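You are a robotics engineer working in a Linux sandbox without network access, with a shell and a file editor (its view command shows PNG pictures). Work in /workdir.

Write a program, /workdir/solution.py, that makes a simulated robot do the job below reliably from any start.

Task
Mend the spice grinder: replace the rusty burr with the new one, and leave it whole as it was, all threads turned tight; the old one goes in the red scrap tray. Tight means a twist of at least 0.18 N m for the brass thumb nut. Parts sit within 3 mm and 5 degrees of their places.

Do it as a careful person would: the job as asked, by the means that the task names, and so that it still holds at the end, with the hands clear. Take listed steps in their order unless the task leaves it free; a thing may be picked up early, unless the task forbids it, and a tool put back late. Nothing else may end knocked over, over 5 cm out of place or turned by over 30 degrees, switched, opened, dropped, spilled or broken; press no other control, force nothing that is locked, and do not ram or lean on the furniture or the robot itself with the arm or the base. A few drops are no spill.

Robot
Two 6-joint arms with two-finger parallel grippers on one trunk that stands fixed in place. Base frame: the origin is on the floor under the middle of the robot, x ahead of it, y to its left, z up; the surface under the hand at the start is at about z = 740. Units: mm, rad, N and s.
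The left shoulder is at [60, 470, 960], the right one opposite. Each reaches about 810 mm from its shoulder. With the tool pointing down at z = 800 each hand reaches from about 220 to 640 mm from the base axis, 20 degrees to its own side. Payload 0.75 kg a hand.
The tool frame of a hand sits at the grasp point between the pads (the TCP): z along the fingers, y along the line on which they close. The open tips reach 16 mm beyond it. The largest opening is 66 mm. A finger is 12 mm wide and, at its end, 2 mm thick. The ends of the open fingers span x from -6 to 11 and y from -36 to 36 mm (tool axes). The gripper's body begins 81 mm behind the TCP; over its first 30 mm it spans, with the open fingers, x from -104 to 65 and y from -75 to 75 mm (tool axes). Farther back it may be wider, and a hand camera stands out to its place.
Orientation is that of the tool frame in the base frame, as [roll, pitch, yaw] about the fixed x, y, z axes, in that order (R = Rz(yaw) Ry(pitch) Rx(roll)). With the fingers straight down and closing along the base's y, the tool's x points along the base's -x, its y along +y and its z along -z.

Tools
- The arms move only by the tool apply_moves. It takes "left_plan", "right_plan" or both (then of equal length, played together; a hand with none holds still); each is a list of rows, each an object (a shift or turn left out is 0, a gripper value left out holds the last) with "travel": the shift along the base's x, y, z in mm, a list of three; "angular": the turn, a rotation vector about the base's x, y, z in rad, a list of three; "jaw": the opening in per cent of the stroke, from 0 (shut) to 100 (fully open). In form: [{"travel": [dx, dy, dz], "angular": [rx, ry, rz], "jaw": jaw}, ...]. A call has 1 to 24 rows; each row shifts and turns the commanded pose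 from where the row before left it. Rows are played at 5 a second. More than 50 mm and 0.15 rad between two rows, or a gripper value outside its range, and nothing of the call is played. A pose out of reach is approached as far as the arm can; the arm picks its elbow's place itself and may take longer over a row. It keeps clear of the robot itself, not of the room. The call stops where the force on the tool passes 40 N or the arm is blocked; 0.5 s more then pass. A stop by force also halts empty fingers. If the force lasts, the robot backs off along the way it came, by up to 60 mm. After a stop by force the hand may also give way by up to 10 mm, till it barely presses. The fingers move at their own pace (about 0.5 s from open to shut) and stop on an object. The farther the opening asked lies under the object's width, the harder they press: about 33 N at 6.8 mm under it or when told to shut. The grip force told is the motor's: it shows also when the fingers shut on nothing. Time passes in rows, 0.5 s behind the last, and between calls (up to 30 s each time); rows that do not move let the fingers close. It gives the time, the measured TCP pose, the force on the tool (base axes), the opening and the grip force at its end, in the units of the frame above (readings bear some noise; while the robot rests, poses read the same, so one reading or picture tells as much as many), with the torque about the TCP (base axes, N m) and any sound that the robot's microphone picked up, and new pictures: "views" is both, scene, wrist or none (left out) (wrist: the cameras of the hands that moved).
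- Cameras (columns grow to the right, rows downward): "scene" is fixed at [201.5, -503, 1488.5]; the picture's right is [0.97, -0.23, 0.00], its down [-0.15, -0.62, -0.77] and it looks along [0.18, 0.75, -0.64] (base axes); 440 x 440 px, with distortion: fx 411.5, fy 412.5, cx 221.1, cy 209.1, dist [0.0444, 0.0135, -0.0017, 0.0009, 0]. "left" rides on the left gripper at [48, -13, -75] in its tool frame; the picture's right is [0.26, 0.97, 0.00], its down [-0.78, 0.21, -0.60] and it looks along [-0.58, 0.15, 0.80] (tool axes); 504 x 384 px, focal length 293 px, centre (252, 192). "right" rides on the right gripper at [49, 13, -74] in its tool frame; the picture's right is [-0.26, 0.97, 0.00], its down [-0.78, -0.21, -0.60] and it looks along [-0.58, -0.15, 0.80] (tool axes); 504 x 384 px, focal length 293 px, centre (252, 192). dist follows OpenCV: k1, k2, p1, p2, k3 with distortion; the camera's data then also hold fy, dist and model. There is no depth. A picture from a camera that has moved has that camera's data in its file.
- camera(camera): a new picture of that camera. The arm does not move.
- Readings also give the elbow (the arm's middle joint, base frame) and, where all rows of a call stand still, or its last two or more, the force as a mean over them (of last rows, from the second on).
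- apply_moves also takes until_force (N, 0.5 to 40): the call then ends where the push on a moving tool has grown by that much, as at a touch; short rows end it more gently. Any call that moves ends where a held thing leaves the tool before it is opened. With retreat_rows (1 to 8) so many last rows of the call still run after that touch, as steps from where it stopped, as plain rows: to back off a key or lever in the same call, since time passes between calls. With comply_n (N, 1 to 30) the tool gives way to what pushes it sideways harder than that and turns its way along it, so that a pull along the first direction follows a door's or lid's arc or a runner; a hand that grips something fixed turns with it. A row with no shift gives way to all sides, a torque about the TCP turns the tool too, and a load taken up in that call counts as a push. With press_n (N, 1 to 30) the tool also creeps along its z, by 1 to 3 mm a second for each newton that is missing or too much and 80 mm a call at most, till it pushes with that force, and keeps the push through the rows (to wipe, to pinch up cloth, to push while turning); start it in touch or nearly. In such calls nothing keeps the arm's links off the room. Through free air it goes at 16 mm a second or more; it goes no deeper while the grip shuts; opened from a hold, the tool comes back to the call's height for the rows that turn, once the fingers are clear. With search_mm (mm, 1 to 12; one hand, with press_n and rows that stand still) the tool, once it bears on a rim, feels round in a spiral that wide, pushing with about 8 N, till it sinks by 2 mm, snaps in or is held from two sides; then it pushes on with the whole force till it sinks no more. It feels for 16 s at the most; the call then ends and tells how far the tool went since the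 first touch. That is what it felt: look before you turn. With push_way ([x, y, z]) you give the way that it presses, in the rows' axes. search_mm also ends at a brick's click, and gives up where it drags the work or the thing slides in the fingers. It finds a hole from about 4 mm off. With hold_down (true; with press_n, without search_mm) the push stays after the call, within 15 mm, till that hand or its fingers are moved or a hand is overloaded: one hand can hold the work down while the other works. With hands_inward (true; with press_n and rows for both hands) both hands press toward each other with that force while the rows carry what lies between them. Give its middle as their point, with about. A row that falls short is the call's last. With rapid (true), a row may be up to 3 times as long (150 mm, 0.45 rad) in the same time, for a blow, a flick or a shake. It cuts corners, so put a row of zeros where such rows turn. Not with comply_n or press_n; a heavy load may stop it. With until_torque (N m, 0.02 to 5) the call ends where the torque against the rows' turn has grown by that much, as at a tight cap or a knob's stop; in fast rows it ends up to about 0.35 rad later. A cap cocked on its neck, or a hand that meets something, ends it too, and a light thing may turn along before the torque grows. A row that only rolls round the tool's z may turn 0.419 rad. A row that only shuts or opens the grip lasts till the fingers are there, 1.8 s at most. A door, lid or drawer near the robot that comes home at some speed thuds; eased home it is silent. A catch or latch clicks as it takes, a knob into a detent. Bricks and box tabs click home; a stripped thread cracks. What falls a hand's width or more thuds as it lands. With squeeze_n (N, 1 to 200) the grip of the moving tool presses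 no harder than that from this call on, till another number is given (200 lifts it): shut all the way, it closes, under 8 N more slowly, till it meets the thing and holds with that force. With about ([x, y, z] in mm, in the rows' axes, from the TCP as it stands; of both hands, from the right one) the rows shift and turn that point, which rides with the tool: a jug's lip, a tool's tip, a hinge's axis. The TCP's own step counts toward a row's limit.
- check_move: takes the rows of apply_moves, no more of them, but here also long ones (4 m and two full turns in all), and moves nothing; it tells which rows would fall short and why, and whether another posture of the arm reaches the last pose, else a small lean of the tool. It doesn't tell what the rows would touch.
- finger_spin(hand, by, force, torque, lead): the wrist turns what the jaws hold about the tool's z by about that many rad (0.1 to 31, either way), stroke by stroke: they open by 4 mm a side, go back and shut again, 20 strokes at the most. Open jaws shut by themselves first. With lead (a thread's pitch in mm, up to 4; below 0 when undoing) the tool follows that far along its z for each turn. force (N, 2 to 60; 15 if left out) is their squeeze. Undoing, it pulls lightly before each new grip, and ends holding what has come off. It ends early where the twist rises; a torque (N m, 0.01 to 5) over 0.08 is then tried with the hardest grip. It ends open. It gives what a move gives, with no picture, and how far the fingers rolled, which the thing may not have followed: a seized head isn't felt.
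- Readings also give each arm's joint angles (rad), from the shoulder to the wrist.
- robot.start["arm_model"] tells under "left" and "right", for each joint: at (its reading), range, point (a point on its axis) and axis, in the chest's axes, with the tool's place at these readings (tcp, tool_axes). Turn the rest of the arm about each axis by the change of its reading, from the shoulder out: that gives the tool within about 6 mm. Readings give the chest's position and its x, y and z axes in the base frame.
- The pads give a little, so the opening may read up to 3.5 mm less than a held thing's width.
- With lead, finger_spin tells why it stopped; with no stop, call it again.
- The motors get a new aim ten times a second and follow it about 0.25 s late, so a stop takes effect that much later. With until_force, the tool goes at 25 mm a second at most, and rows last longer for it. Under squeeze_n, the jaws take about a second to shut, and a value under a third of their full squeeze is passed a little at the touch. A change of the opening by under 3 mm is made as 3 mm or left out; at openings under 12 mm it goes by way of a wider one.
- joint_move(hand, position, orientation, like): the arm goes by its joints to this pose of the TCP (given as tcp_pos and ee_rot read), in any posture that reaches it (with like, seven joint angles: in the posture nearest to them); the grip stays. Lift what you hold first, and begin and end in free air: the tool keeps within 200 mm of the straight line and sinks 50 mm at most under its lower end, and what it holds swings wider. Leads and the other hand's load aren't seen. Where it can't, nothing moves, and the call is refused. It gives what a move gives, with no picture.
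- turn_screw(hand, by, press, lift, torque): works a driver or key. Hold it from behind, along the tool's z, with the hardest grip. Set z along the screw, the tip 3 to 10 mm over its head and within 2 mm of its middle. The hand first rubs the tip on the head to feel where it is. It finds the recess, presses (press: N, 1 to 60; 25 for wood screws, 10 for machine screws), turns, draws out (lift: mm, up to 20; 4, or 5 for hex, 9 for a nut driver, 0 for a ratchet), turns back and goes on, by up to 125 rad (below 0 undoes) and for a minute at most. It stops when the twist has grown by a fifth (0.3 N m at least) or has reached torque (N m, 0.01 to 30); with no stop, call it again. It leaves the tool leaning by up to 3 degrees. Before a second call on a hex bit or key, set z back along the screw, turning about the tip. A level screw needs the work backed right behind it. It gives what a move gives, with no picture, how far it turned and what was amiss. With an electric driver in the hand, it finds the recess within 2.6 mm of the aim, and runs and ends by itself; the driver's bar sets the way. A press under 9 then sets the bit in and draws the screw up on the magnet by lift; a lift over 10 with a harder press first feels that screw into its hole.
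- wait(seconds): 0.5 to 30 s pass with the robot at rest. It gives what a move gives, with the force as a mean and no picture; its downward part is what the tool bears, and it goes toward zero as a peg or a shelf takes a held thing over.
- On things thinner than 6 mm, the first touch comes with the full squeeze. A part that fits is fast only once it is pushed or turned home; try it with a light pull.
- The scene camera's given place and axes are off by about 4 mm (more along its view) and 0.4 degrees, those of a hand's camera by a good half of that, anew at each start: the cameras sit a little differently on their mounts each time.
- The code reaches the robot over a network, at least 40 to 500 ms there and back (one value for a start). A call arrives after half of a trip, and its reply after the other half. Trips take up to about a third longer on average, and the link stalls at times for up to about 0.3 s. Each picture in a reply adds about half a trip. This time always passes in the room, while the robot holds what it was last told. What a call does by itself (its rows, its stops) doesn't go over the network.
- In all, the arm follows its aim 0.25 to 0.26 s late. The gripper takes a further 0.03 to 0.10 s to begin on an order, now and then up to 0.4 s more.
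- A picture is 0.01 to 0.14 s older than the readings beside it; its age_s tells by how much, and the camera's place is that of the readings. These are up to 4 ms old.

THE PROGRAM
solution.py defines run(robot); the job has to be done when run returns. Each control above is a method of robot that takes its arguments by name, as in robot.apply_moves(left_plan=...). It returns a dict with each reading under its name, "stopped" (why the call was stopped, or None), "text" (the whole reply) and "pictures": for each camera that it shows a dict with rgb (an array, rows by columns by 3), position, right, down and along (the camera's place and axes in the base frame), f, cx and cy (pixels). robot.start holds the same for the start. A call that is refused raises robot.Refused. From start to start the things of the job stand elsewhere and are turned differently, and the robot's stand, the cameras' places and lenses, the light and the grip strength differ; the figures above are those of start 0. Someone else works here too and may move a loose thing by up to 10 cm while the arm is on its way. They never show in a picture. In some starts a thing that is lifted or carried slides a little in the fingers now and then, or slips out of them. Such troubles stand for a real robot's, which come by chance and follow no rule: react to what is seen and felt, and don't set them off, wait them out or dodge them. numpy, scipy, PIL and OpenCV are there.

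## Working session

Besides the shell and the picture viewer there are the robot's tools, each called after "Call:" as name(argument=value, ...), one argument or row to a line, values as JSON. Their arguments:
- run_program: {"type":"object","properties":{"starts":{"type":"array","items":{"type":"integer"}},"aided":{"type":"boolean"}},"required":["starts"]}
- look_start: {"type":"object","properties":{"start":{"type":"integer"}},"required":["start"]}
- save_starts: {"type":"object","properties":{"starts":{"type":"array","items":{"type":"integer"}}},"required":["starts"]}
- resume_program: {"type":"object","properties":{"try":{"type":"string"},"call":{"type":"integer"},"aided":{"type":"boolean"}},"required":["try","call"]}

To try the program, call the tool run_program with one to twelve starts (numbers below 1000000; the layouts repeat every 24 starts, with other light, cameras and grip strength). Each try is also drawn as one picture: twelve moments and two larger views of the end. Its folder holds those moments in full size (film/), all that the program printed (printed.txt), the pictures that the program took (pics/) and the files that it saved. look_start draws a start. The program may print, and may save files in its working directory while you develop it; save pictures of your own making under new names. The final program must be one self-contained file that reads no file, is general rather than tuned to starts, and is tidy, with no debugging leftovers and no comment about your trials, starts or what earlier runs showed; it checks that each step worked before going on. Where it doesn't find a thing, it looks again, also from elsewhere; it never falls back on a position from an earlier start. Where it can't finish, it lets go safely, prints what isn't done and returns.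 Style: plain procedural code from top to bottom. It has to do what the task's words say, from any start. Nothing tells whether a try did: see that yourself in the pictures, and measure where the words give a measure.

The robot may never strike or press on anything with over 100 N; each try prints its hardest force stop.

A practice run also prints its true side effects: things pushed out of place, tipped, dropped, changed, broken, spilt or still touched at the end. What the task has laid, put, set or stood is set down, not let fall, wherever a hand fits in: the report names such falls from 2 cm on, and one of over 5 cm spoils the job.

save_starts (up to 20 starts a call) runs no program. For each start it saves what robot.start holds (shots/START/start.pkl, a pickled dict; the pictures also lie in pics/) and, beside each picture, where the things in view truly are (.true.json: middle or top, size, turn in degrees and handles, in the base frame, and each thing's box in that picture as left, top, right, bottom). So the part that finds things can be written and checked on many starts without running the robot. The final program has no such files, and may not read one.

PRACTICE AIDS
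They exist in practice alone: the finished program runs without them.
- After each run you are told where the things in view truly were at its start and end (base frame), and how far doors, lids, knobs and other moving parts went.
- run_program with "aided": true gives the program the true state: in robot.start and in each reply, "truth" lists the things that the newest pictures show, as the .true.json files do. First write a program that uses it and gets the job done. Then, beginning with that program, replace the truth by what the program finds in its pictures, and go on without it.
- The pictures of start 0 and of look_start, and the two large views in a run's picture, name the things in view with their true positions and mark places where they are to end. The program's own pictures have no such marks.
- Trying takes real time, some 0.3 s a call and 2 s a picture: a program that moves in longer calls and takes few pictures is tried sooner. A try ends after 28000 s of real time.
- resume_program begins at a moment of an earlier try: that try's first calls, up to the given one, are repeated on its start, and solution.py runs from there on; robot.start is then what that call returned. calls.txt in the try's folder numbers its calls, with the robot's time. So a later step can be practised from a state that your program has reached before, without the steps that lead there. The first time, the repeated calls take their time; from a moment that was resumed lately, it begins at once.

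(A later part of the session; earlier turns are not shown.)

```bash
cd /workdir/src; cat e_plan.py g_hand.py
```

```text
# ---------------------------------------------------------------- keeping clear of things

def obstacles(job, but=()):
    """Boxes round the things that stand about, as (pose, low, high)."""
    boxes = [(item.pose, item.low, item.high) for item in job.things
             if item.pose is not None and item.place not in ("hand", "lost")
             and item.name not in but]
    if job.base.pose is not None and "shaft" not in but:
        boxes.append((job.base.pose, (-6, -6, 100), (6, 6, STUD_TOP)))
    return boxes


def distance(points, boxes):
    """How far each point lies from the nearest box."""
    far = np.full(len(points), 1e3)
    for pose, low, high in boxes:
        local = carry(inv(pose), points)
        far = np.minimum(far, norm(local - np.clip(local, low, high), axis=1))
    return far


def room_at(job, points):
    """How far the points lie inside the part of the table that is known to be free."""
    index = np.round((points[:, :2] - GRID[0, 0, :2]) / 5).astype(int)
    return job.room[tuple(np.clip(index, 0, np.array(job.room.shape) - 1).T)]


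def clearance(job, arm, pose, width, but=()):
    """The least gap round the fingers, the gripper and the forearm, taken as balls.

    Whatever stands beyond the free part of the table is taken to rise steeply from its edge.
    """
    balls = [(x, side * (width / 2 + y), z, radius) for x, y, z, radius
             in ((3, 1, 12, 5), (2, 4, -2, 9), (0, 9, -20, 14), (0, 17, -45, 20)) for side in (-1, 1)]
    balls += [(x, y, -96, 17) for x in np.linspace(-89, 50, 7) for y in np.linspace(-60, 60, 6)]
    balls = np.array(balls + [(*arm.camera[:3, 3], 24), (0, 0, -140, 50), (0, 0, -WRIST, 50)])
    points = carry(pose, balls[:, :3])
    elbow = carry(forward(arm, solve(arm, pose), 2) @ inv(arm.end), arm.points[2])
    points = np.vstack([points, np.linspace(points[-1], elbow, 8)])
    height = points[:, 2] - TABLE
    beyond = np.where((points[:, 0] > 400) & (height < 300),
                      0.9 * room_at(job, points) + 0.45 * height, np.inf)
    height[:4] = np.inf             # the fingertips may go down to the table
    gaps = np.minimum.reduce([distance(points, obstacles(job, but)), height, beyond])
    return (gaps - np.r_[balls[:, 3], [35] * 8]).min()


def passes(job, arm, pose):
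    """Whether the arm and what it holds keep well clear of things in this pose."""
    if arm.held:
        bulk = list(product(*np.linspace(arm.held.low, arm.held.high, 5).T))
        if distance(carry(pose @ arm.grip, bulk), obstacles(job)).min() < 17:
            return False
    return clearance(job, arm, pose, arm.width) > 12


def travel(job, arm, goal):
    """Go to a pose over whatever stands in the way; a held part is carried no higher than need be."""
    start = tool(arm)
    floor = (min if arm.held else max)(start[2, 3], goal[2, 3])
    ends = [within_reach(arm, raised(pose, floor - pose[2, 3])) for pose in (start, goal)]
    poses = ends[:1] + [forward(arm, angles) for angles in course(arm, *ends, 25 if arm.held else 40)]
    lifts = np.zeros(len(poses))
    for index, pose in enumerate(poses):
        while floor + lifts[index] < TABLE + 340 and not passes(job, arm, raised(pose, lifts[index])):
            lifts[index] += 15
    lifts[[0, -1]] = start[2, 3] - floor, goal[2, 3] - floor
    spots = np.array(poses)[:, :2, 3]
    lifts = [(lifts - 2 * np.maximum(0, norm(spots - spot, axis=1) - 40)).max() for spot in spots]
    path = [raised(pose, lift) for pose, lift in zip(poses, lifts)]
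    move(arm, *[pose for pose in path if min(apart(pose, start), apart(pose, goal)) > 5], goal)
    if arm.stopped or apart(tool(arm), within_reach(arm, goal)) > 40:
        raise Trouble(f"the {arm.name} arm was stopped on its way")


def outlook(arm, swing=0.0, radius=300.0):
    """A high pose from which the hand's camera overlooks a sector of the table."""
    way = -arm.side * swing
    place = arm.points[1][:2] + radius * np.array([np.cos(way), np.sin(way)])
    return pointing_down((*place, TABLE + 480 - 0.3 * radius), way, -0.17 * (radius < 400))


def use(job, arm):
    """Clear the other arm out of the way of this one."""
    for other in job.arms:
        if other is not arm and apart(tool(other), outlook(other)) > 40:
            travel(job, other, outlook(other))


def viewpoint(job, arm, point, near, swing=0.0, roll=0.0, pitch=0.0):
    """A pose from which the camera sees a point, as near and as steep as reach allows."""
    for away, more in product((near, near + 70, near + 140, near + 220), (0, 0.2, 0.4, 0.6, 0.8)):
        pose = pointing_down(point, bearing(arm, point) + swing, max(pitch, more))
        pose = pose @ frame(turn=(0, 0, roll)) @ frame((0.17 * away, 0, -away))
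        if reachable(arm, pose) and clearance(job, arm, pose, STROKE) > 30:
            return pose
    return None


# ---------------------------------------------------------------- choosing grips and places

def places_for(job, part, where):
    """The poses that a part may take on the grinder or in the tray."""
    if where == "tray":
        return [job.tray.pose @ upright((0, 0, TRAY_FLOOR), yaw) for yaw in np.arange(12) * np.pi / 6]
    count = 1 if part is job.hopper else min(part.folds, 12)
    return [job.base.pose @ upright((0, 0, part.seat), yaw)
            for yaw in np.arange(count) * 2 * np.pi / count]


def lean_of(hand):
    return np.arccos(min(1.0, -hand[2, 2]))


def strain(job, arm, part, grip, pose, where):
    """How awkward it is to hold a part so at a place; infinite where it cannot be done."""
    hand = pose @ inv(grip)
    steepest = 1 if where != "grinder" else 0.05 if part is job.nut else 0.4
    if lean_of(hand) > steepest or not reachable(arm, hand):
        return np.inf
    near = {"table": [], "tray": [job.tray.name],
            "grinder": ["shaft"] + [item.name for item in grinder(job)[1:]]}[where]
    room = clearance(job, arm, hand, part.lie.width + 20, near + [part.name])
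    top = raised(hand, STUD_TOP - part.seat - part.bore if where == "grinder" else 30)
    return (2 * lean_of(hand) + 0.3 * abs(solve(arm, hand)[5]) + max(0, stretch(arm, top) - 570) / 25
            + max(0, 12 - room) / 5 if room > 1 else np.inf)


def best_place(job, arm, part, grip, where):
    """The least awkward pose on the grinder or in the tray, with its strain."""
    if where == "grinder" and arm is not job.main:
        return np.inf, None
    return min(((strain(job, arm, part, grip, pose, where), pose)
                for pose in places_for(job, part, where)), key=lambda one: one[0])


def grips_for(part, lie):
    """Poses that a part lying so may have in the tool, each with a cost for how far from upright."""
    grips, standing = [], lie is part.lies[0]
    for pitch, yaw in product(np.arange(6) * 0.15 if standing else PITCHES, lie.yaws):
        hand = pointing_down(carry(lie.pose, lie.handle), yaw, pitch) @ frame(-np.array(lie.pad))
        lowest = carry(hand, finger_corners(lie.width, 1, [FINGER_TIP]))[:, 2].min()
        grip = inv(drawn_back(hand, max(0, 2 - lowest) / np.cos(pitch))) @ lie.pose
        grips.append((0 if standing else 10 * max(lean_of(inv(grip)), 0.7), grip))
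    return grips


def choose_grip(job, part, where):
    """The arm and the grip best suited to take a part where it is to go, or to stand it up."""
    options = [(cost + strain(job, arm, part, grip, part.pose, part.place), arm, grip)
               for arm in ([job.main] if part.place == "grinder" else job.arms)
               for cost, grip in grips_for(part, part.lie)]
    best, choice = np.inf, None
    for cost, arm, grip in sorted(options, key=lambda one: one[0]):
        if cost < best and where != "table":
            cost += min(best_place(job, arm, part, grip, where)[0], 6)
        if cost < best:
            best, choice = cost, (arm, grip)
    if choice is None:
        raise DeadEnd(f"the {part.name} is out of reach")
    return choice


def cost_to_lay(job, arm, pose):
    """How awkward it is to let the held part go in a pose, and to stand it up from there."""
    part, tilt = arm.held, tilt_of(pose)
    cost = strain(job, arm, part, arm.grip, pose, "table")
    if tilt < 0.75 or cost == np.inf:
        return cost + 6 * tilt
    side = part.lies[1]
    lying = upright((*pose[:2, 3], TABLE), np.arctan2(pose[1, 2], pose[0, 2])) @ side.pose
    return cost + 60 * (tilt - 1.6) ** 2 + min(more + strain(job, arm, part, grip, lying, "table")
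                                               for more, grip in grips_for(part, side))


def parking_place(job, arm, taker):
    """A free place on the table for the held part, handy for the arm that is to take it next."""
    part, spots = arm.held, GRID[::3, ::3].reshape(-1, 3)
    own = np.arctan2(-arm.grip[0, 2], -arm.grip[2, 2])      # the tool's pitch, were the part upright
    standing = part.lie is part.lies[0]
    turns = [pointing_down((0, 0, 0), swing, pitch) @ arm.grip for swing in np.arange(8) * np.pi / 4
             for pitch in ([own] if standing else PITCHES)]
    turns = [resting(part, frame(-turn[:3, 3]) @ turn) for turn in turns]
    taken = obstacles(job) + [(pose, -30, 30) for pose in job.blocked]
    free = np.minimum(room_at(job, spots), distance(spots, taken)) - part.high[0]
    away = norm(spots[:, :2] - taker.points[1][:2], axis=1)
    toil = (abs(away - (420 if standing else 370)) + 0.2 * norm(spots - part.pose[:3, 3], axis=1)
            + 3 * np.maximum(0, (70 if standing else 150) - free))
    for index in np.argsort(toil):
        if free[index] > 20 and norm(spots[index, :2] - arm.points[1][:2]) < 720:
            poses = [upright(spots[index], bearing(arm, spots[index])) @ turn for turn in turns]
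            costs = [cost_to_lay(job, arm, pose) for pose in poses]
            if min(costs) < (3.5 if standing else 40):
                return poses[np.argmin(costs)]
    raise DeadEnd(f"there is no free place for the {part.name}")


# ---------------------------------------------------------------- taking and putting down

def close_on(arm, part):
    set_jaw(arm, 0)
    if abs(arm.width - part.lie.width) > 3.5:
        set_jaw(arm, part.lie.width + 20)
        part.place = "lost"
        raise Trouble(f"the fingers missed the {part.name}")
    arm.grip = inv(tool(arm)) @ part.pose
    arm.grip[1, 3] -= carry(arm.grip, part.lie.handle)[1]
    arm.held, part.place = part, "hand"
    part.pose = tool(arm) @ arm.grip


def let_go(arm, place):
    ease(arm)
    part = arm.held
    arm.held, part.place = None, place
    set_jaw(arm, part.lie.width + 20)


def reach_for(job, part, where):
    """Bring the open fingers round a part, looking at it on the way; give the arm."""
    whole = job.base if part.place == "grinder" else part
    for attempt in range(4):
        arm, grip = choose_grip(job, part, where)
        use(job, arm)
        set_jaw(arm, part.lie.width + 26)
        expected = part.pose
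        travel(job, arm, drawn_back(part.pose @ inv(grip), 56))
        reset_aim(arm)
        if not locate(job, steady_look(arm), whole, wide=attempt > 1):
            if whole is part:
                break
            search(job, whole)
            continue
        change = gap(expected, part.pose)
        if norm(change[:3]) > 8 or norm(change[3:]) > 0.3:
            continue
        move(arm, drawn_back(part.pose @ inv(grip), 25), step=12)
        settle(arm, drawn_back(part.pose @ inv(grip), 25), 2.5)
        move(arm, drawn_back(part.pose @ inv(grip), 2), step=6, until_force=12)
        seen = not arm.stopped and locate(job, steady_look(arm), whole)
        if seen and apart(tool(arm), part.pose @ inv(grip)) < 8:
            settle(arm, part.pose @ inv(grip), 1.1)
            if apart(tool(arm), part.pose @ inv(grip)) < 4:
                return arm
        move(arm, drawn_back(tool(arm), 50), step=12)
    part.place = "lost"
    raise Trouble(f"the fingers did not get round the {part.name}")


def lower(arm, pose):
    """Lower the held part onto a pose till it bears; tell how far above the pose that is."""
    above = arm.held.pose[2, 3] - pose[2, 3]
    for _ in range(8):
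        move(arm, raised(pose, min(-5, above - 6)) @ inv(arm.grip), step=3, until_force=6)
        before, above = above, arm.held.pose[2, 3] - pose[2, 3]
        pushing = arm.stopped or arm.force[2] > 1.5
        if above < -12 or pushing and (above < 2 or above > before - 1):
            break
    return above


def set_down(job, arm, pose, place):
    """Put the held part down; one that does not stand upright has to be looked at again."""
    part = arm.held
    travel(job, arm, raised(pose, 40) @ inv(arm.grip))
    if not -12 < lower(arm, pose) < 14:
        move(arm, raised(tool(arm), 50), step=10)
        job.blocked.append(frame(pose[:3, 3]))
        raise Trouble(f"the {part.name} does not come to rest where it should")
    let_go(arm, place if tilt_of(pose) < 0.1 else "lost")
    part.lie = part.lies[0]
    part.pose = upright((*part.pose[:2, 3], pose[2, 3]), yaw_of(part.pose))
    move(arm, drawn_back(tool(arm), 50), step=12)


def seen_in_tray(job, view, part):
    locate(job, view, job.tray)
    motion, share = fit(view, scene_of([part]), scene_of([job.tray]), part.pose, (5, 5, 1, 0.01, 0.01, 0.3))
    part.pose = motion @ part.pose
    return share > 0.3 and (abs(carry(inv(job.tray.pose), part.pose[:3, 3])[:2]) < (45, 30)).all()


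def put_in_tray(job, arm):
    """Stand the held part in the tray, if this arm can do that."""
    part = arm.held
    for _ in range(3):
        cost, pose = best_place(job, arm, part, arm.grip, "tray")
        if cost == np.inf:
            return
        expected = job.tray.pose
        travel(job, arm, raised(pose, 110) @ inv(arm.grip))
        if not locate(job, steady_look(arm), job.tray):
            search(job, job.tray)
        elif apart(expected, job.tray.pose) < 10:
            set_down(job, arm, job.tray.pose @ inv(expected) @ pose, "tray")
            if not seen_in_tray(job, steady_look(arm), part):
                part.place = "lost"
            return
```

```bash
cd /workdir/src; cat f_find.py
```

```text
# ---------------------------------------------------------------- finding things

def middle_of(item):
    return carry(item.pose, (item.low + item.high) / 2 + (0, 0, 70 * (item.name == "grinder")))


def group_of(job, item):
    return grinder(job) if item is job.base else [item]


def shift_group(group, motion):
    for item in group:
        item.pose = motion @ item.pose


def rest_of(job, group):
    names = [item.name for item in group]
    return scene_of(item for item in job.things if item.name not in names and item.place != "lost")


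def rest(job, item, lie, level):
    """Take a thing to lie so on the table, at the place and yaw of the pose level."""
    pose, item.lie = upright((*level[:2, 3], TABLE), yaw_of(level)) @ lie.pose, lie
    if item.pose is None:
        for part in group_of(job, item):
            part.pose = raised(np.eye(4), 0 if part is item else part.seat)
    shift_group(group_of(job, item), pose @ inv(item.pose))


def level_of(item):
    return item.pose @ inv(item.lie.pose)


def lies_of(item):
    return item.lies if item.place == "lost" else [item.lie]


def match_lying(job, view, item, lie, middle, span, hidden):
    """Lay a thing so where and as turned it best matches a picture, about a point; give the score."""
    rest(job, item, lie, frame(turn=(0, 0, yaw_of(level_of(item)))))
    rest(job, item, lie, frame(middle - middle_of(item)) @ level_of(item))
    count = 24 // lie.folds
    for steps, reach in ((np.arange(count) - count // 2, span), ((0, -1 / 3, 1 / 3), 6)):
        scene, middle, tries = scene_of(group_of(job, item)), middle_of(item), []
        for step in steps:
            turn = turned_about(middle, (0, 0, step * np.pi / 12))
            shift, score = match(view, moved(scene, turn), middle, reach, hidden)
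            if item is job.nut:
                score += 0.4 * nut_marks(view, shift @ turn @ item.pose)
            tries.append((score, shift @ turn @ level_of(item)))
        score, level = max(tries, key=lambda one: one[0])
        rest(job, item, lie, level)
    return score


def fit_lying(job, view, item, turn):
    """Fit a thing on the table to a picture; give the share of its edges that agree."""
    group = group_of(job, item)
    level = (1, 0.005, 0.005) if job.main else (20, 0.06, 0.06)
    motion, share = fit(view, scene_of(group), rest_of(job, group), frame(middle_of(item)),
                        (10, 10, *level, turn))
    shift_group(group, motion)
    return share


def locate(job, view, item, wide=False):
    """Correct the pose of a thing on the table from a picture; tell whether it was seen."""
    known, middle, tries = (item.lie, level_of(item)), middle_of(item), []
    if not wide:
        rest(job, item, *known)
        if fit_lying(job, view, item, 0.02 if item is job.base else 0.2) > item.sure:
            return True
    hidden = silhouettes(view, rest_of(job, group_of(job, item)))
    for lie in lies_of(item):
        score = match_lying(job, view, item, lie, middle, 120, hidden)
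        share = fit_lying(job, view, item, 0.1)
        if score + share > 1.1 and room_at(job, middle_of(item)[None]) > 5:
            tries.append((score + 0.2 * share, lie, level_of(item)))
    rest(job, item, *(max(tries, key=lambda one: one[0])[1:] if tries else known))
    return bool(tries)


def tints(view):
    """Masks of a picture by kind of colour, judged against the table's own colour."""
    usual = view.table + 4
    red, green, blue = cv2.split((cv2.GaussianBlur(view.rgb, (3, 3), 0) + 4) / usual)
    warmth, blueness = red / green, 2 * blue / (red + green)
    grey = (usual[0] + usual[1]) / (2 * usual[2])
    masks = {
        "table": (abs(warmth - 1) < 0.17) & (abs(green - 1) < 0.42) & (blueness > 0.65)
        & (blueness < 0.45 + 0.55 * grey),
        "lit table": (abs(warmth - 1) < 0.07) & (abs(green - 1) < 0.42) & (abs(blueness - 1) < 0.17),
        "red": warmth > 2.4, "copper": warmth > 1.45, "iron": (green < 0.5) & (warmth < 1.3),
        "brass": (blueness < 0.65) & (warmth < 1.6),
        "steel": (blueness > 0.3 + 0.7 * grey) & (green > 0.4),
    }
    return {name: mask & ~view.mask for name, mask in masks.items()}


def map_room(job, views):
    """Note how deep each spot lies in the part of the table that is bare or under known things."""
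    def seen(tint):
        return np.max([cv2.remap(tints(view)[tint].astype(np.uint8), np.float32(pixels(view, GRID)),
                                 None, cv2.INTER_NEAREST) for view in views], axis=0)

    lit = seen("lit table")
    known = distance(GRID.reshape(-1, 3), obstacles(job)).reshape(lit.shape) < 25
    _, areas = cv2.connectedComponents(cv2.morphologyEx(lit | known, cv2.MORPH_OPEN, np.ones((11, 11))))
    largest = areas == np.bincount(areas[areas > 0]).argmax()
    top = cv2.fillConvexPoly(0 * lit, cv2.convexHull(cv2.findNonZero(lit & largest)), 1)
    bare = np.pad(top & (seen("table") | known), 1)
    for operation, size in ((cv2.MORPH_OPEN, 5), (cv2.MORPH_CLOSE, 9), (cv2.MORPH_OPEN, 13)):
        bare = cv2.morphologyEx(bare, operation, np.ones((size, size)))
    inside, outside = (cv2.distanceTransform(mask, cv2.DIST_L2, 5) for mask in (bare, 1 - bare))
    job.room = 5 * (inside - outside)[1:-1, 1:-1]


def sightings(job, views, item):
    """Where and how the pictures may show a thing to lie, the likeliest first."""
    size, found = (item.high - item.low)[:2].prod() ** 0.5, []
    if item.pose is None:
        rest(job, item, item.lie, np.eye(4))
    known, lies = (item.lie, level_of(item)), lies_of(item)
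    rest(job, item, *known)
    height = middle_of(item)[2]
    for view in views:
        masks, taken = tints(view), silhouettes(view, rest_of(job, group_of(job, item)))
        blobs = (masks[item.tint] & ~taken).astype(np.uint8)
        blobs = cv2.morphologyEx(blobs, cv2.MORPH_OPEN, np.ones((2, 2)))
        blobs = cv2.morphologyEx(blobs, cv2.MORPH_CLOSE, np.ones((5, 5)))
        _, _, shapes, centres = cv2.connectedComponentsWithStats(blobs)
        for (left, top, width, tall, area), centre in zip(shapes[1:], centres[1:]):
            place = on_level(view, centre, height)
            across = size * view.focal / carry(inv(view.eye), place)[2]
            around = masks["table"][max(top - 8, 0):top + tall + 8, max(left - 8, 0):left + width + 8]
            if (0.04 < area / across ** 2 < 2 and 180 < place[0] < 760 and abs(place[1]) < 750
                    and around.sum() > 2 * (width + tall) and room_at(job, place[None]) > 5):
                for lie in lies:
                    score = match_lying(job, view, item, lie, place, 0.5 * across + 4, taken)
                    found.append((score, lie, level_of(item)))
    rest(job, item, *known)

    def merit(one):
        return 3 * one[0] + sum(score - 0.3 for score, _, level in found if apart(level, one[2]) < 30)

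    found, best = [one for one in found if one[0] > 0.35], []
    for _, lie, level in sorted(found, key=merit, reverse=True):
        if all(apart(level, other) > 40 for _, other in best):
            best.append((lie, level))
    return best


def survey(job, round_):
    """Overlook the table with both hands, from other places in each round."""
    views = []
    for arm in job.arms:
        use(job, arm)
        radius = (300, 440, 370)[round_ % 3]
        for swing in ((1.05, 0.52, 0), (1.15, 0.8, 0.45, 0.05), (1.25, 0.9, 0.3, -0.3))[round_ % 3]:
            travel(job, arm, outlook(arm, swing, radius))
            views.append(steady_look(arm))
    return views


def steady_look(arm):
    play(arm, [arm.aim])
    return look(arm)


def nearest_arm(job, point):
    return min(job.arms, key=lambda arm: norm(np.asarray(point)[:2] - arm.points[1][:2]))


def look_at(job, arm, point, near, swings=(0, 0.6, -0.6), roll=0.0):
    """A picture of a point from the first of some sides that can be reached, if any can."""
    for swing in swings:
        pose = viewpoint(job, arm, point, near, swing, roll)
        if pose is not None:
            use(job, arm)
            travel(job, arm, pose)
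            return steady_look(arm)
    return None


def inspect(job, item):
    """Look at a thing from near by; tell whether it is there."""
    middle = middle_of(item)
    view = look_at(job, nearest_arm(job, middle), middle, 60 + norm(item.high) * 0.9)
    return view is not None and locate(job, view, item, wide=True)


def search(job, item, views=()):
    """Find a thing: in the given pictures, round the place where it was, or anywhere."""
    if item.pose is not None:
        last = np.r_[middle_of(item)[:2], TABLE]
        views = [look_at(job, nearest_arm(job, last), last, 280, roll=roll) for roll in (0, 1.4, -1.4)]
        views = [view for view in views if view]
        if item is job.base and views and locate(job, views[0], item, wide=True) and inspect(job, item):
            return
    for round_ in range(4):
        known = item.pose is not None and (item.lie, level_of(item))
        for lie, level in sightings(job, views, item)[:4]:
            rest(job, item, lie, level)
            if inspect(job, item):
                return
        if known:
            rest(job, item, *known)
        if round_ < 3:
            views = survey(job, round_ + 1)
    raise DeadEnd(f"the {item.name} was not found")


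# ---------------------------------------------------------------- gauging the arms

def gauge_camera(arm, views):
    """Find where the camera sits from the outline of the open fingers."""
    view = SimpleNamespace(**vars(views[0]))
    view.rgb = np.sort([one.rgb for one in views], axis=0)[-1]
    view.eye, view.mask = arm.camera, np.zeros_like(view.mask)
    fingers = [block("black", finger_corners(view.width, side, FINGER)) for side in (-1, 1)]
    shift = np.zeros(3)
    for reach in (18, 10, 5, 3):
        edges = find_edges(view, [(fingers, frame(shift))], [], reach)
        if edges:
            edges.points = edges.points - shift
            plain = edges.points[:, 2] > np.where(edges.points[:, 0] > 3, -20, -40)
            shift = refine(lambda v: misses(view, edges, frame(v))[plain], shift, np.full(3, 3.0),
                           reach / 6, 1.0)
    arm.mount[:3] = arm.seen_mount = -shift


def gauge_arms(job, views):
    """Fit the joints' offsets, the cameras' mounts and the grinder's pose to views of it."""
    def apply(values):
        for arm, own in zip(job.arms, values[3:].reshape(2, 12)):
            arm.offsets, arm.mount = own[:6], own[6:] + np.r_[arm.seen_mount, 0, 0, 0]
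        for view in views:
            view.eye = tool(view.arm, view) @ camera_on(view.arm)
        return anchor @ upright((*values[:2], 0), values[2])

    def all_misses(values):
        pose = apply(values)
        return np.concatenate([misses(view, view.edges, pose) for view in views])

    anchor = upright((*job.base.pose[:2, 3], TABLE), yaw_of(job.base.pose))
    values = np.concatenate([np.zeros(3)] + [np.r_[arm.offsets, arm.mount - np.r_[arm.seen_mount, 0, 0, 0]]
                                             for arm in job.arms])
    spread = np.r_[50, 50, 0.5, ([0.02, 0.008, 0.008, 0.04, 0.03, 0.05] + [0.5] * 3 + [0.004] * 3) * 2]
    for scale in (20, 3, 1):
        values = refine(all_misses, values, spread, scale, 0.05)
    shift_group(grinder(job), apply(values) @ inv(job.base.pose))
    return np.median(abs(all_misses(values)))


def circle_grinder(job, main):
    """Pictures of the grinder from several sides, with both hands."""
    views = []
    for arm in sorted(job.arms, key=lambda one: one is main):
        use(job, arm)
        sides = [(0, -1.4, 0), (0.7, 0, 0.5), (0, 0, 0), (-0.7, 0, 0.5), (0, 1.4, 0)]
        if arm is main:
            sides = [(0, -2.3, 0), (0.8, 0, 0.6), (0, 0, 0), (-0.8, 0, 0.6), (0, 1.2, 0), (0, 2.3, 0)]
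        for swing, roll, pitch in sides:
            pose = viewpoint(job, arm, middle_of(job.base), 150, swing, roll, pitch)
            if pose is not None:
                travel(job, arm, pose)
                views.append(steady_look(arm))
    return views


def trace_grinder(job, view):
    """Note the grinder's edges in a picture; tell how well it matches at each of its turns."""
    place_camera(view)
    scene, middle = scene_of(grinder(job)), middle_of(job.base)
    shift = match(view, scene, middle, 70)[0]
    motion, share = fit(view, moved(scene, shift), [], frame(carry(shift, middle)),
                        (30, 30, 30, 0.1, 0.1, 0.2), (12, 8, 5, 3, 2))
    scene, pose = moved(scene, motion @ shift), motion @ shift @ job.base.pose
    view.edges = find_edges(view, scene, [], 2) if share > 0.3 else None
    if view.edges:
        view.edges.points = carry(inv(pose), view.edges.points)
    return np.array([match(view, moved(scene, pose @ turn @ inv(pose)), carry(pose, (0, 0, 120)), 4)[1]
                     for turn in TURNS])


def calibrate(job):
    """Gauge the arms on the grinder, and make sure which way its crank points."""
    main = nearest_arm(job, job.base.pose[:3, 3])
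    views = circle_grinder(job, main)
    for _ in range(3):
        votes, traced, miss = np.zeros(len(TURNS)), [], np.inf
        for view in views[::-1]:
            votes += trace_grinder(job, view)
            if view.edges:
                traced.append(view)
                miss = gauge_arms(job, traced)
        if votes.argmax() == 0:
            break
        shift_group(grinder(job), job.base.pose @ TURNS[votes.argmax()] @ inv(job.base.pose))
    counts = [sum(view.arm is arm for view in traced) for arm in job.arms]
    if votes.argmax() or miss > 1.5 or min(counts) < 1 or sum(counts) < 6:
        raise Trouble("the arms could not be gauged on the grinder")
    job.main = main
    job.base.lie.folds = 4      # without its crank, only the nearest quarter turn is to be sought


def get_bearings(job):
    views = survey(job, 0)
    for arm in job.arms:
        gauge_camera(arm, [view for view in views if view.arm is arm])
    for view in views:
        place_camera(view)
    search(job, job.base, views)
    calibrate(job)
    for view in views:
        place_camera(view)
    for item in (job.tray, job.new):
        search(job, item, views)
        map_room(job, views)
    return True
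```

```bash
cd /workdir; sed -n '522,578p' runs/026_start37/log.txt | grep -v "stops so far" | cut -c1-210; echo; sed -n '500,542p' runs/026_start39/log.txt | grep -v "stops so far" | cut -c1-210
```

```text
       TT grinder crank [523.0, 502.0, 761.0] 4.0 0 [740.0, 782.0]
       TT brass thumb nut [445.0, 306.0, 750.0] -65.0 0 [740.0, 761.0]
       TT rusty burr [469.0, -272.0, 762.0] 179.0 0 [744.0, 780.0]
       TT leaflet [681.0, 147.0, 873.0] -90.0 0 [740.0, 1005.0]
       TT red scrap tray [470.0, -270.0, 755.0] -90.0 0 [740.0, 770.0]
 388  855.2 l set_jaw/reach_for [386.4 154.2 978.2] q5 -1.26 w 48.1 F [-0.2 -0.5 -1.7] M [ 0 -1  3] sl [ -9 -41 -35   6   7   2] 
 390  862.5 l travel/reach_for [483.3 511.6 817.1] q5 -0.09 w 48.1 F [-0.4  0.1  0.3] M [-2  2 -1] sl [  9 -24 -15 -27  18  30] 
 391  863.7 l reset_aim/reach_for [482.3 511.3 814.1] q5 -0.09 w 48.1 F [ 1.2 -0.2  0.9] M [-1  0  2] sl [-1 -7 -1  1  1 -1] 
 392  864.9 l steady_look/reach_for [482.  511.3 813.9] q5 -0.09 w 48.1 F [0.1 0.6 0.6] M [-3 -1 -1] sl [-1 -7 -2  1  2 -1] 
       fit 393 ['crank'] share 0.84 moved [-0.1  0.3  2.8] [-0.  -0.1  0.3]
 394  867.2 l reach_for/take [474.9 507.1 783.6] q5 -0.07 w 48.1 F [0.4 0.5 0.7] M [ 0  3 -2] sl [ 7 -5 -1 -2 -1  5] 
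 395  868.8 l nudge/settle [474.4 505.2 783.1] q5 -0.06 w 48.1 F [-2.4 -0.3  0.4] M [4 1 0] sl [  6 -15 -10  -1  -5   5] 
 396  870.4 l nudge/settle [476.3 505.1 783.6] q5 -0.06 w 48.1 F [-1.8 -0.2 -1.6] M [ 2  0 -4] sl [  6 -21 -13   0  -3   3] 
 397  872.0 l nudge/settle [479.5 505.2 784.8] q5 -0.06 w 48.1 F [ 1.2  0.3 -1. ] M [-2  1 -5] sl [  5 -25 -12   2   4   0] 
 398  874.2 l reach_for/take [479.4 504.2 764.9] q5 -0.06 w 48.1 F [-0.2 -0.5  1.3] M [ 3 -2  0] sl [ 3 -6 -4  1  2 -3] 
 399  875.3 l steady_look/reach_for [479.2 504.1 764.6] q5 -0.06 w 48.1 F [1.3 0.3 0.9] M [-4  2  2] sl [ 3 -6 -5  1  3 -4] 
       fit 400 ['crank'] share 0.89 moved [-0.4 -0.1  3.3] [ 0.  -0.4 -0. ]
 401  877.7 l nudge/settle [476.6 504.1 760.8] q5 -0.07 w 48.1 F [-0.8  0.1  0.6] M [ 0 -4  3] sl [ 0 -9 -2 -3 -2  1] 
 402  879.4 l nudge/settle [477.1 505.  760.8] q5 -0.07 w 48.1 F [ 0.5 -0.5  1.2] M [ 3  4 -1] sl [ -2 -15  -3  -1  -2   6] 
 403  881.0 l nudge/settle [477.  505.1 760.8] q5 -0.06 w 48.1 F [ 0.4  0.2 -0.2] M [-1 -2 -4] sl [ -4 -19  -8   4  -3   1] 
 404  882.5 l nudge/settle [478.2 505.2 760.8] q5 -0.06 w 48.1 F [-0.2 -0.6 -1. ] M [ 1 -2 -3] sl [ -4 -22 -10   5   0   1] 
 405  884.1 l set_jaw/close_on [479.1 504.8 761. ] q5 -0.06 w 20.5 F [ 0.8 -0.1 -0.7] M [1 6 0] sl [ -4 -21 -11   0   5  -1] 
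 406  885.7 l take/deliver [475.9 504.3 785.3] q5 -0.06 w 20.5 F [ 0.8 -1.1 -2. ] M [-4  5 -2] sl [ -4 -32 -16   1   4  -2] 
 407  890.4 l travel/slide_on [389.3 155.  985. ] q5 0.33 w 20.5 F [-2.1  2.1 -1.3] M [1 1 0] sl [  1 -10 -23   0   0  -1] rel [ -3.   -1.1 227. ] [ 0.   0.2 -0.1]
 408  891.8 l steady_look/slide_on [389.5 154.7 985.1] q5 0.33 w 20.5 F [-2.8  2.1 -1.7] M [3 4 0] sl [  1 -12 -21   0  -1  -1] rel [ -2.7  -1.3 227.1] [ 0.   0.2 -0.1]
       T grinder crank [1.  0.2 0.1] tool [-0.9  0.5 -0.1] yaw -0.3 tilt 1 vs 0.2
       fit 409 ['grinder'] share 0.54 moved [-0.2 -0.4  0.4] [-0.1  0.1 -0.3]
 410  894.2 l settle/slide_on [392.6 152.1 973.4] q5 0.32 w 20.5 F [ 0.2 -0.6  0.3] M [2 1 2] sl [-7 -8 -4 -2 -2 -8] rel [  1.3  -2.5 214.9] [-0.2 -0.6 -0. ]
 411  895.8 l nudge/settle [393.9 156.2 968.6] q5 0.32 w 20.5 F [-0.5 -1.1 -0.5] M [-1  6  2] sl [-5 -6 -9  0  6  0] rel [  0.9   1.9 210.2] [ 0.3 -0.4 -0.3]
 412  897.4 l nudge/settle [392.8 157.5 965.8] q5 0.32 w 20.5 F [-1.7  1.  -0.3] M [4 5 1] sl [ -2 -12 -13   4   0  -1] rel [ -0.9   2.9 207.4] [ 0.7  0.5 -0. ]
 413  899.0 l nudge/settle [391.8 156.5 966. ] q5 0.32 w 20.5 F [-1.3  1.  -1.7] M [ 3  4 -2] sl [  1 -20 -15   2  -4   0] rel [ -1.4   1.5 207.6] [0.4 0.7 0.1]
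 414  900.5 l nudge/settle [392.7 155.5 966.3] q5 0.32 w 20.5 F [ 0.7 -0.9 -1.6] M [ 0  4 -3] sl [  2 -27 -16   0  -2   1] rel [ -0.2   0.8 207.9] [0.2 0.4 0.1]
 415  903.2 l nudge/settle [392.9 155.1 967.6] q5 0.32 w 20.5 F [ 1.1 -0.1 -2.8] M [ 3  8 -1] sl [  4 -31 -13  -5  -5   1] rel [  0.3   0.5 209.2] [0.2 0.3 0.1]
 416  904.9 l nudge/settle [394.  154.1 968. ] q5 0.32 w 20.5 F [ 2.4 -2.7  0.2] M [ 2 10  0] sl [  5 -35  -5  -5   0   1] rel [  1.7  -0.  209.5] [ 0.1 -0.1  0.1]
 417  906.0 l steady_look/slide_on [394.  154.  968.1] q5 0.32 w 20.5 F [ 3.6 -2.4  0.4] M [ 6 11  0] sl [  5 -33  -6  -5   2   1] rel [  1.8  -0.1 209.7] [ 0.  -0.2  0.1]
       T grinder crank [ 0.1  0.2 -0.3] tool [-0.1  0.2  0.3] yaw -0.2 tilt 1 vs 0.2
       fit 418 ['grinder'] share 0.55 moved [0.2 0.2 0.7] [-0.   0.3 -0. ]
 419  908.6 l nudge/settle [394.1 155.7 966.7] q5 0.33 w 20.5 F [ 1.2 -1.7  0.4] M [4 6 4] sl [  6 -25   2   2  -6  -3] rel [  0.9   1.7 208. ] [ 0.4 -0.5  0.3]
 420  910.2 l nudge/settle [392.  154.3 964.3] q5 0.32 w 20.5 F [ 0.1  0.3 -1.2] M [5 0 4] sl [  4 -19   1   0  -6  -5] rel [ -0.5  -0.5 205.5] [ 0.  -0.3  0. ]
 421  911.8 l nudge/settle [391.5 154.5 962.8] q5 0.32 w 20.5 F [ 0.5 -0.1  0.3] M [4 7 5] sl [  4 -14  -5  -1  -1  -7] rel [ -1.1  -0.4 204. ] [ 0.  -0.3  0. ]
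 422  913.4 l nudge/settle [391.1 154.8 962.6] q5 0.32 w 20.5 F [-0.4  0.8 -1.7] M [-2  2  2] sl [  0 -11 -13  -3  -1  -3] rel [ -1.6  -0.3 203.9] [ 0.  -0.2 -0.2]
 423  915.0 l nudge/settle [392.  155.5 962.3] q5 0.32 w 20.5 F [-1.6  2.  -1.6] M [ 4 10 -4] sl [ -1 -10 -17   0  -1  -2] rel [ -1.    0.8 203.6] [ 0.4 -0.3 -0.2]
 424  916.6 l nudge/settle [391.2 154.8 962.5] q5 0.32 w 20.5 F [-3.   2.1 -1.3] M [-2  2 -4] sl [ -3  -9 -18  -1  -3  -2] rel [ -1.5  -0.2 203.8] [ 0.1 -0.1 -0.1]
 425  918.2 l nudge/settle [392.6 153.5 962.1] q5 0.32 w 20.5 F [-0.9  1.1 -0.9] M [5 6 0] sl [ -5 -12 -17  -2   0  -1] rel [  0.4  -1.  203.4] [ 0.  -0.3 -0.1]
   STOP 426 stopped in row 13 (left hand): the force on the tool changed by as much as was asked; the commanded pose now lies on the row's line, as far along as the tool got
 426  922.1 l lower/slide_on [391.9 155.2 929.9] q5 0.32 w 20.5 F [ 1.5 -1.5 -0.7] M [-1  0  1] sl [ -5 -12 -16  -1   0  -1] rel [ -0.7   0.4 171.2] [-0.1 -0.6 -0. ]
 427  923.7 l set_jaw/let_go [389.5 157.5 930.2] q5 0.32 w 41.5 F [-1.6  2.6 -0.5] M [ 2 -5 -2] sl [ -5 -13 -13  -1 -21  -2] 
 428  925.4 l check_seat/mount [389.3 157.  970.4] q5 0.32 w 41.5 F [-0.1  0.1 -0.6] M [-2 -5  1] sl [ -6 -29 -22  -1 -17  -1] 
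 429  926.6 l steady_look/check_seat [389.5 157.  971.1] q5 0.32 w 41.5 F [ 0.6 -0.9 -1. ] M [ 1 -5 -1] sl [ -6 -29 -19  -1 -19  -1] 
       fit 430 ['grinder'] share 0.49 moved [0.7 0.1 0.7] [-0.  -0.   0.2]
       fit 430 ['crank'] share 0.50 moved [ 0.2 -0.1 -0.2] [ 0.4  1.6 -0.6]
       fit 430 ['crank'] share 0.50 moved [ 0.6 -0.   4.8] [ 0.2  1.2 -0.2]
       fit 430 ['crank'] share 0.49 moved [-0.1 -0.1 -3.5] [ 0.5  1.7 -0.9]
       fit 430 ['crank'] share 0.54 moved [-0.2 -0.6 -2.9] [-0.2 -4.4  0.6]
 431  929.8 l check_seat/mount [390.5 156.5 977.1] q5 0.32 w 41.5 F [-0.6  1.  -0.7] M [ 0 -1 -2] sl [ -5 -31 -15  -1 -20  -1] 
PRINT the crank does not sit right; trying again
 432  931.2 l back_off/persist [390.3 156.7 997.3] q5 0.32 w 41.5 F [ 0.4 -0.1 -0.3] M [-2 -4 -3] sl [ -6 -33 -21   0 -15   0] 

 367  897.5 l steady_look/reach_for [478.4 524.2 809.9] q5 0.01 w 48.2 F [-0.4 -0.8  1. ] M [-3  3 -1] sl [ -1 -11  -8  -2   2   2] 
       fit 368 ['crank'] share 0.89 moved [ 0.1 -0.1 -0.6] [-0.   0.   0.3]
 369  900.3 l reach_for/take [476.4 523.3 783.4] q5 0.02 w 48.2 F [-0.3  0.5  0.9] M [0 2 1] sl [ 3 -3 -5  0  2  0] 
 370  902.4 l reach_for/take [475.7 519.9 758.7] q5 0.02 w 48.2 F [-0.6 -0.3  1.4] M [-1  1  0] sl [-1 -5 -7  2 -2 -8] 
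 371  903.8 l steady_look/reach_for [475.3 519.8 757.7] q5 0.02 w 48.2 F [ 0.5 -1.   1.2] M [-1  1  2] sl [-1 -7 -7  2 -1 -8] 
       fit 372 ['crank'] share 0.90 moved [ 0.8  0.1 -1.2] [0. 0. 0.]
 373  906.7 l nudge/settle [475.7 520.7 756.8] q5 0.01 w 48.2 F [-2.4 -1.9  0.5] M [1 3 3] sl [ -4  -8 -12  -5  -6   1] 
 374  908.7 l nudge/settle [478.1 524.  757. ] q5 0.01 w 48.2 F [-2.3 -0.2  1.2] M [-3  4  3] sl [ -3  -9 -15  -2   0   5] 
 375  910.5 l nudge/settle [478.5 524.  757.5] q5 0.01 w 48.2 F [-2.6 -0.1 -0.4] M [-2 -3  3] sl [  1 -10 -16   0   0   8] 
 376  912.3 l nudge/settle [479.  524.1 757.7] q5 0.02 w 48.2 F [-1.2 -0.1  0.2] M [ 3  3 -6] sl [  2 -12 -13   4  -1   6] 
 377  914.2 l nudge/settle [480.3 523.4 757.9] q5 0.02 w 48.2 F [-0.2 -0.3  0.1] M [ 2  1 -3] sl [  4 -17  -5   2   3   7] 
 378  916.1 l set_jaw/close_on [479.5 523.5 757.9] q5 0.03 w 20.4 F [-0.1 -0.1  1. ] M [-2 10  0] sl [  3 -18  -5   5  -2  -7] 
 379  918.0 l take/deliver [477.8 522.4 782.5] q5 0.03 w 20.4 F [ 0.4 -0.3 -2. ] M [  0 -11  -1] sl [  3 -36 -12  -1  -3  -5] 
 380  923.9 l travel/slide_on [423.4 163.1 989. ] q5 1.47 w 20.4 F [-1.6  1.6 -2.7] M [ 2 -8 -6] sl [  2  -7 -23  -4   3   7] rel [  0.4  -0.2 231.2] [ 0.9 -0.2 -0.7]
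 381  925.3 l steady_look/slide_on [423.8 162.8 989.3] q5 1.47 w 20.4 F [-3.3  1.8 -0.7] M [ 4 -7 -1] sl [  2  -9 -19  -4   1   5] rel [  0.3   0.2 231.5] [ 0.8 -0.2 -0.6]
       T grinder crank [-2.4 -0.5  0.8] tool [ 2.1  1.3 -0.8] yaw -0.2 tilt 1 vs 0.8
       fit 382 ['grinder'] share 0.63 moved [ 0.3 -1.1  0.6] [-0.1 -0.  -0.2]
 383  928.2 l settle/slide_on [426.2 162.  972.2] q5 1.48 w 20.4 F [0.  0.8 0.1] M [ 2 -6 -2] sl [  1 -10  -2  -4   0   2] rel [ -0.8   1.5 212.5] [0.1 0.4 0.1]
 384  930.0 l nudge/settle [425.7 162.8 970.3] q5 1.48 w 20.4 F [ 1.1 -1.4 -0.6] M [11 -3  0] sl [ -4 -18   1   5  -1  -5] rel [ -1.    0.5 210.6] [-0.2  0.5  0.1]
 385  931.7 l nudge/settle [423.5 163.3 966.8] q5 1.48 w 20.4 F [ 1.1 -1.7 -0.6] M [10 -4  2] sl [ -6 -23  -7   5   3  -8] rel [  0.4  -1.6 207.1] [-0.5  0.1  0.1]
 386  933.5 l nudge/settle [423.2 164.2 966.5] q5 1.48 w 20.4 F [ 1.8 -2.3 -1. ] M [ 6 -5  5] sl [ -5 -28 -15   1   1  -7] rel [  0.1  -2.5 206.8] [-0.8 -0.2  0.1]
 387  935.4 l nudge/settle [423.9 165.2 967.1] q5 1.48 w 20.4 F [ 1.2 -1.1 -0.8] M [ 9 -1 -3] sl [ -2 -29 -21   3   1  -6] rel [ -1.3  -2.7 207.4] [-0.8  0.2  0. ]
 388  937.3 l nudge/settle [424.7 164.3 969.1] q5 1.47 w 20.4 F [-0.4  0.8 -1.8] M [ 8 -5 -2] sl [  1 -30 -21   4  -1  -2] rel [ -1.2  -1.4 209.4] [-0.5  0.1 -0.2]
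 389  939.1 l nudge/settle [424.8 164.1 969.5] q5 1.47 w 20.4 F [ 0.1 -0.5 -2.4] M [10 -8  2] sl [  3 -30 -23   6  -1   3] rel [ -1.2  -1.1 209.8] [-0.3  0.1 -0.2]
 390  940.7 l steady_look/slide_on [424.9 163.9 970. ] q5 1.47 w 20.4 F [ 0.2 -0.4 -2.5] M [ 3 -4 -2] sl [  4 -31 -21   4  -3   4] rel [ -1.   -1.  210.3] [-0.3  0.  -0.2]
       T grinder crank [-2.4 -1.7  1. ] tool [ 2.9  0.4 -1. ] yaw 0.7 tilt 1 vs 0.3
       fit 391 ['grinder'] share 0.65 moved [0.2 0.6 0.5] [-0.1 -0.  -0.1]
 392  944.0 l settle/slide_on [424.2 163.1 964.4] q5 1.47 w 20.4 F [ 0.8 -0.9 -0.7] M [ 3 -4 -3] sl [  5 -13 -16   0   3   6] rel [  0.4  -0.5 204.9] [ 0.2 -0.1 -0.1]
 393  945.9 l nudge/settle [424.5 163.7 964.5] q5 1.47 w 20.4 F [-1.2  1.8 -1.8] M [ 1 -3 -5] sl [  5  -8 -20  -2   3   7] rel [ -0.3  -0.8 204.9] [-0.   0.1 -0.1]
 394  947.9 l nudge/settle [424.5 163.5 964.4] q5 1.47 w 20.4 F [-1.   1.7 -0.9] M [ 3 -3 -7] sl [  4  -4 -24  -1   3   8] rel [ -0.1  -0.7 204.8] [-0.   0.1 -0.1]
   STOP 395 stopped in row 13 (left hand): the force on the tool changed by as much as was asked; the commanded pose now lies on the row's line, as far along as the tool got
 395  952.2 l lower/slide_on [425.3 162.9 930. ] q5 1.48 w 20.4 F [ 1.4 -0.9  1.2] M [ 7 -6 -1] sl [  5  -4 -23  -2   4   8] rel [ -0.4   0.4 170.4] [0.2 0.3 0.2]
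 396  954.0 l set_jaw/let_go [421.9 164.7 930.1] q5 1.48 w 41.4 F [-1.9  1.5 -0.6] M [-2 -4  3] sl [  6  -4 -23  -8 -16  11] 
 397  956.1 l check_seat/mount [423.6 164.6 969.3] q5 1.48 w 41.4 F [ 0.   0.  -0.9] M [-2 -5  1] sl [  7 -28 -22  -5 -17  10] 
 398  957.5 l steady_look/check_seat [423.4 164.1 970.3] q5 1.48 w 41.4 F [-0.2  0.7 -1.2] M [-2 -2  2] sl [  5 -28 -18  -5 -20   9] 
       fit 399 ['grinder'] share 0.52 moved [-0.  -0.4  0.3] [-0.  -0.1  0.1]
       fit 399 ['crank'] share 0.73 moved [ 0.2 -0.3 -1.5] [0.1 3.3 1.4]
       fit 399 ['crank'] share 0.74 moved [-0.  -0.5  2.9] [ 0.1 -0.9  1.8]
       fit 399 ['crank'] share 0.73 moved [ 0.3 -0.1 -3.8] [0.1 7.7 0.9]
       fit 399 ['crank'] share 0.74 moved [ 0.3 -0.1 -4.6] [0.1 8.1 0.8]
 400  960.9 l check_seat/mount [423.4 164.3 976. ] q5 1.48 w 41.4 F [ 0.4  1.2 -1.5] M [-4 -1  0] sl [  6 -29 -18  -5 -22  10] 
PRINT the crank does not sit right; trying again
 401  962.6 l back_off/persist [423.8 163.9 998.7] q5 1.48 w 41.4 F [ 0.9  0.2 -0.4] M [ 0 -4 -3] sl [  6 -33 -16  -6 -21  10] 
```

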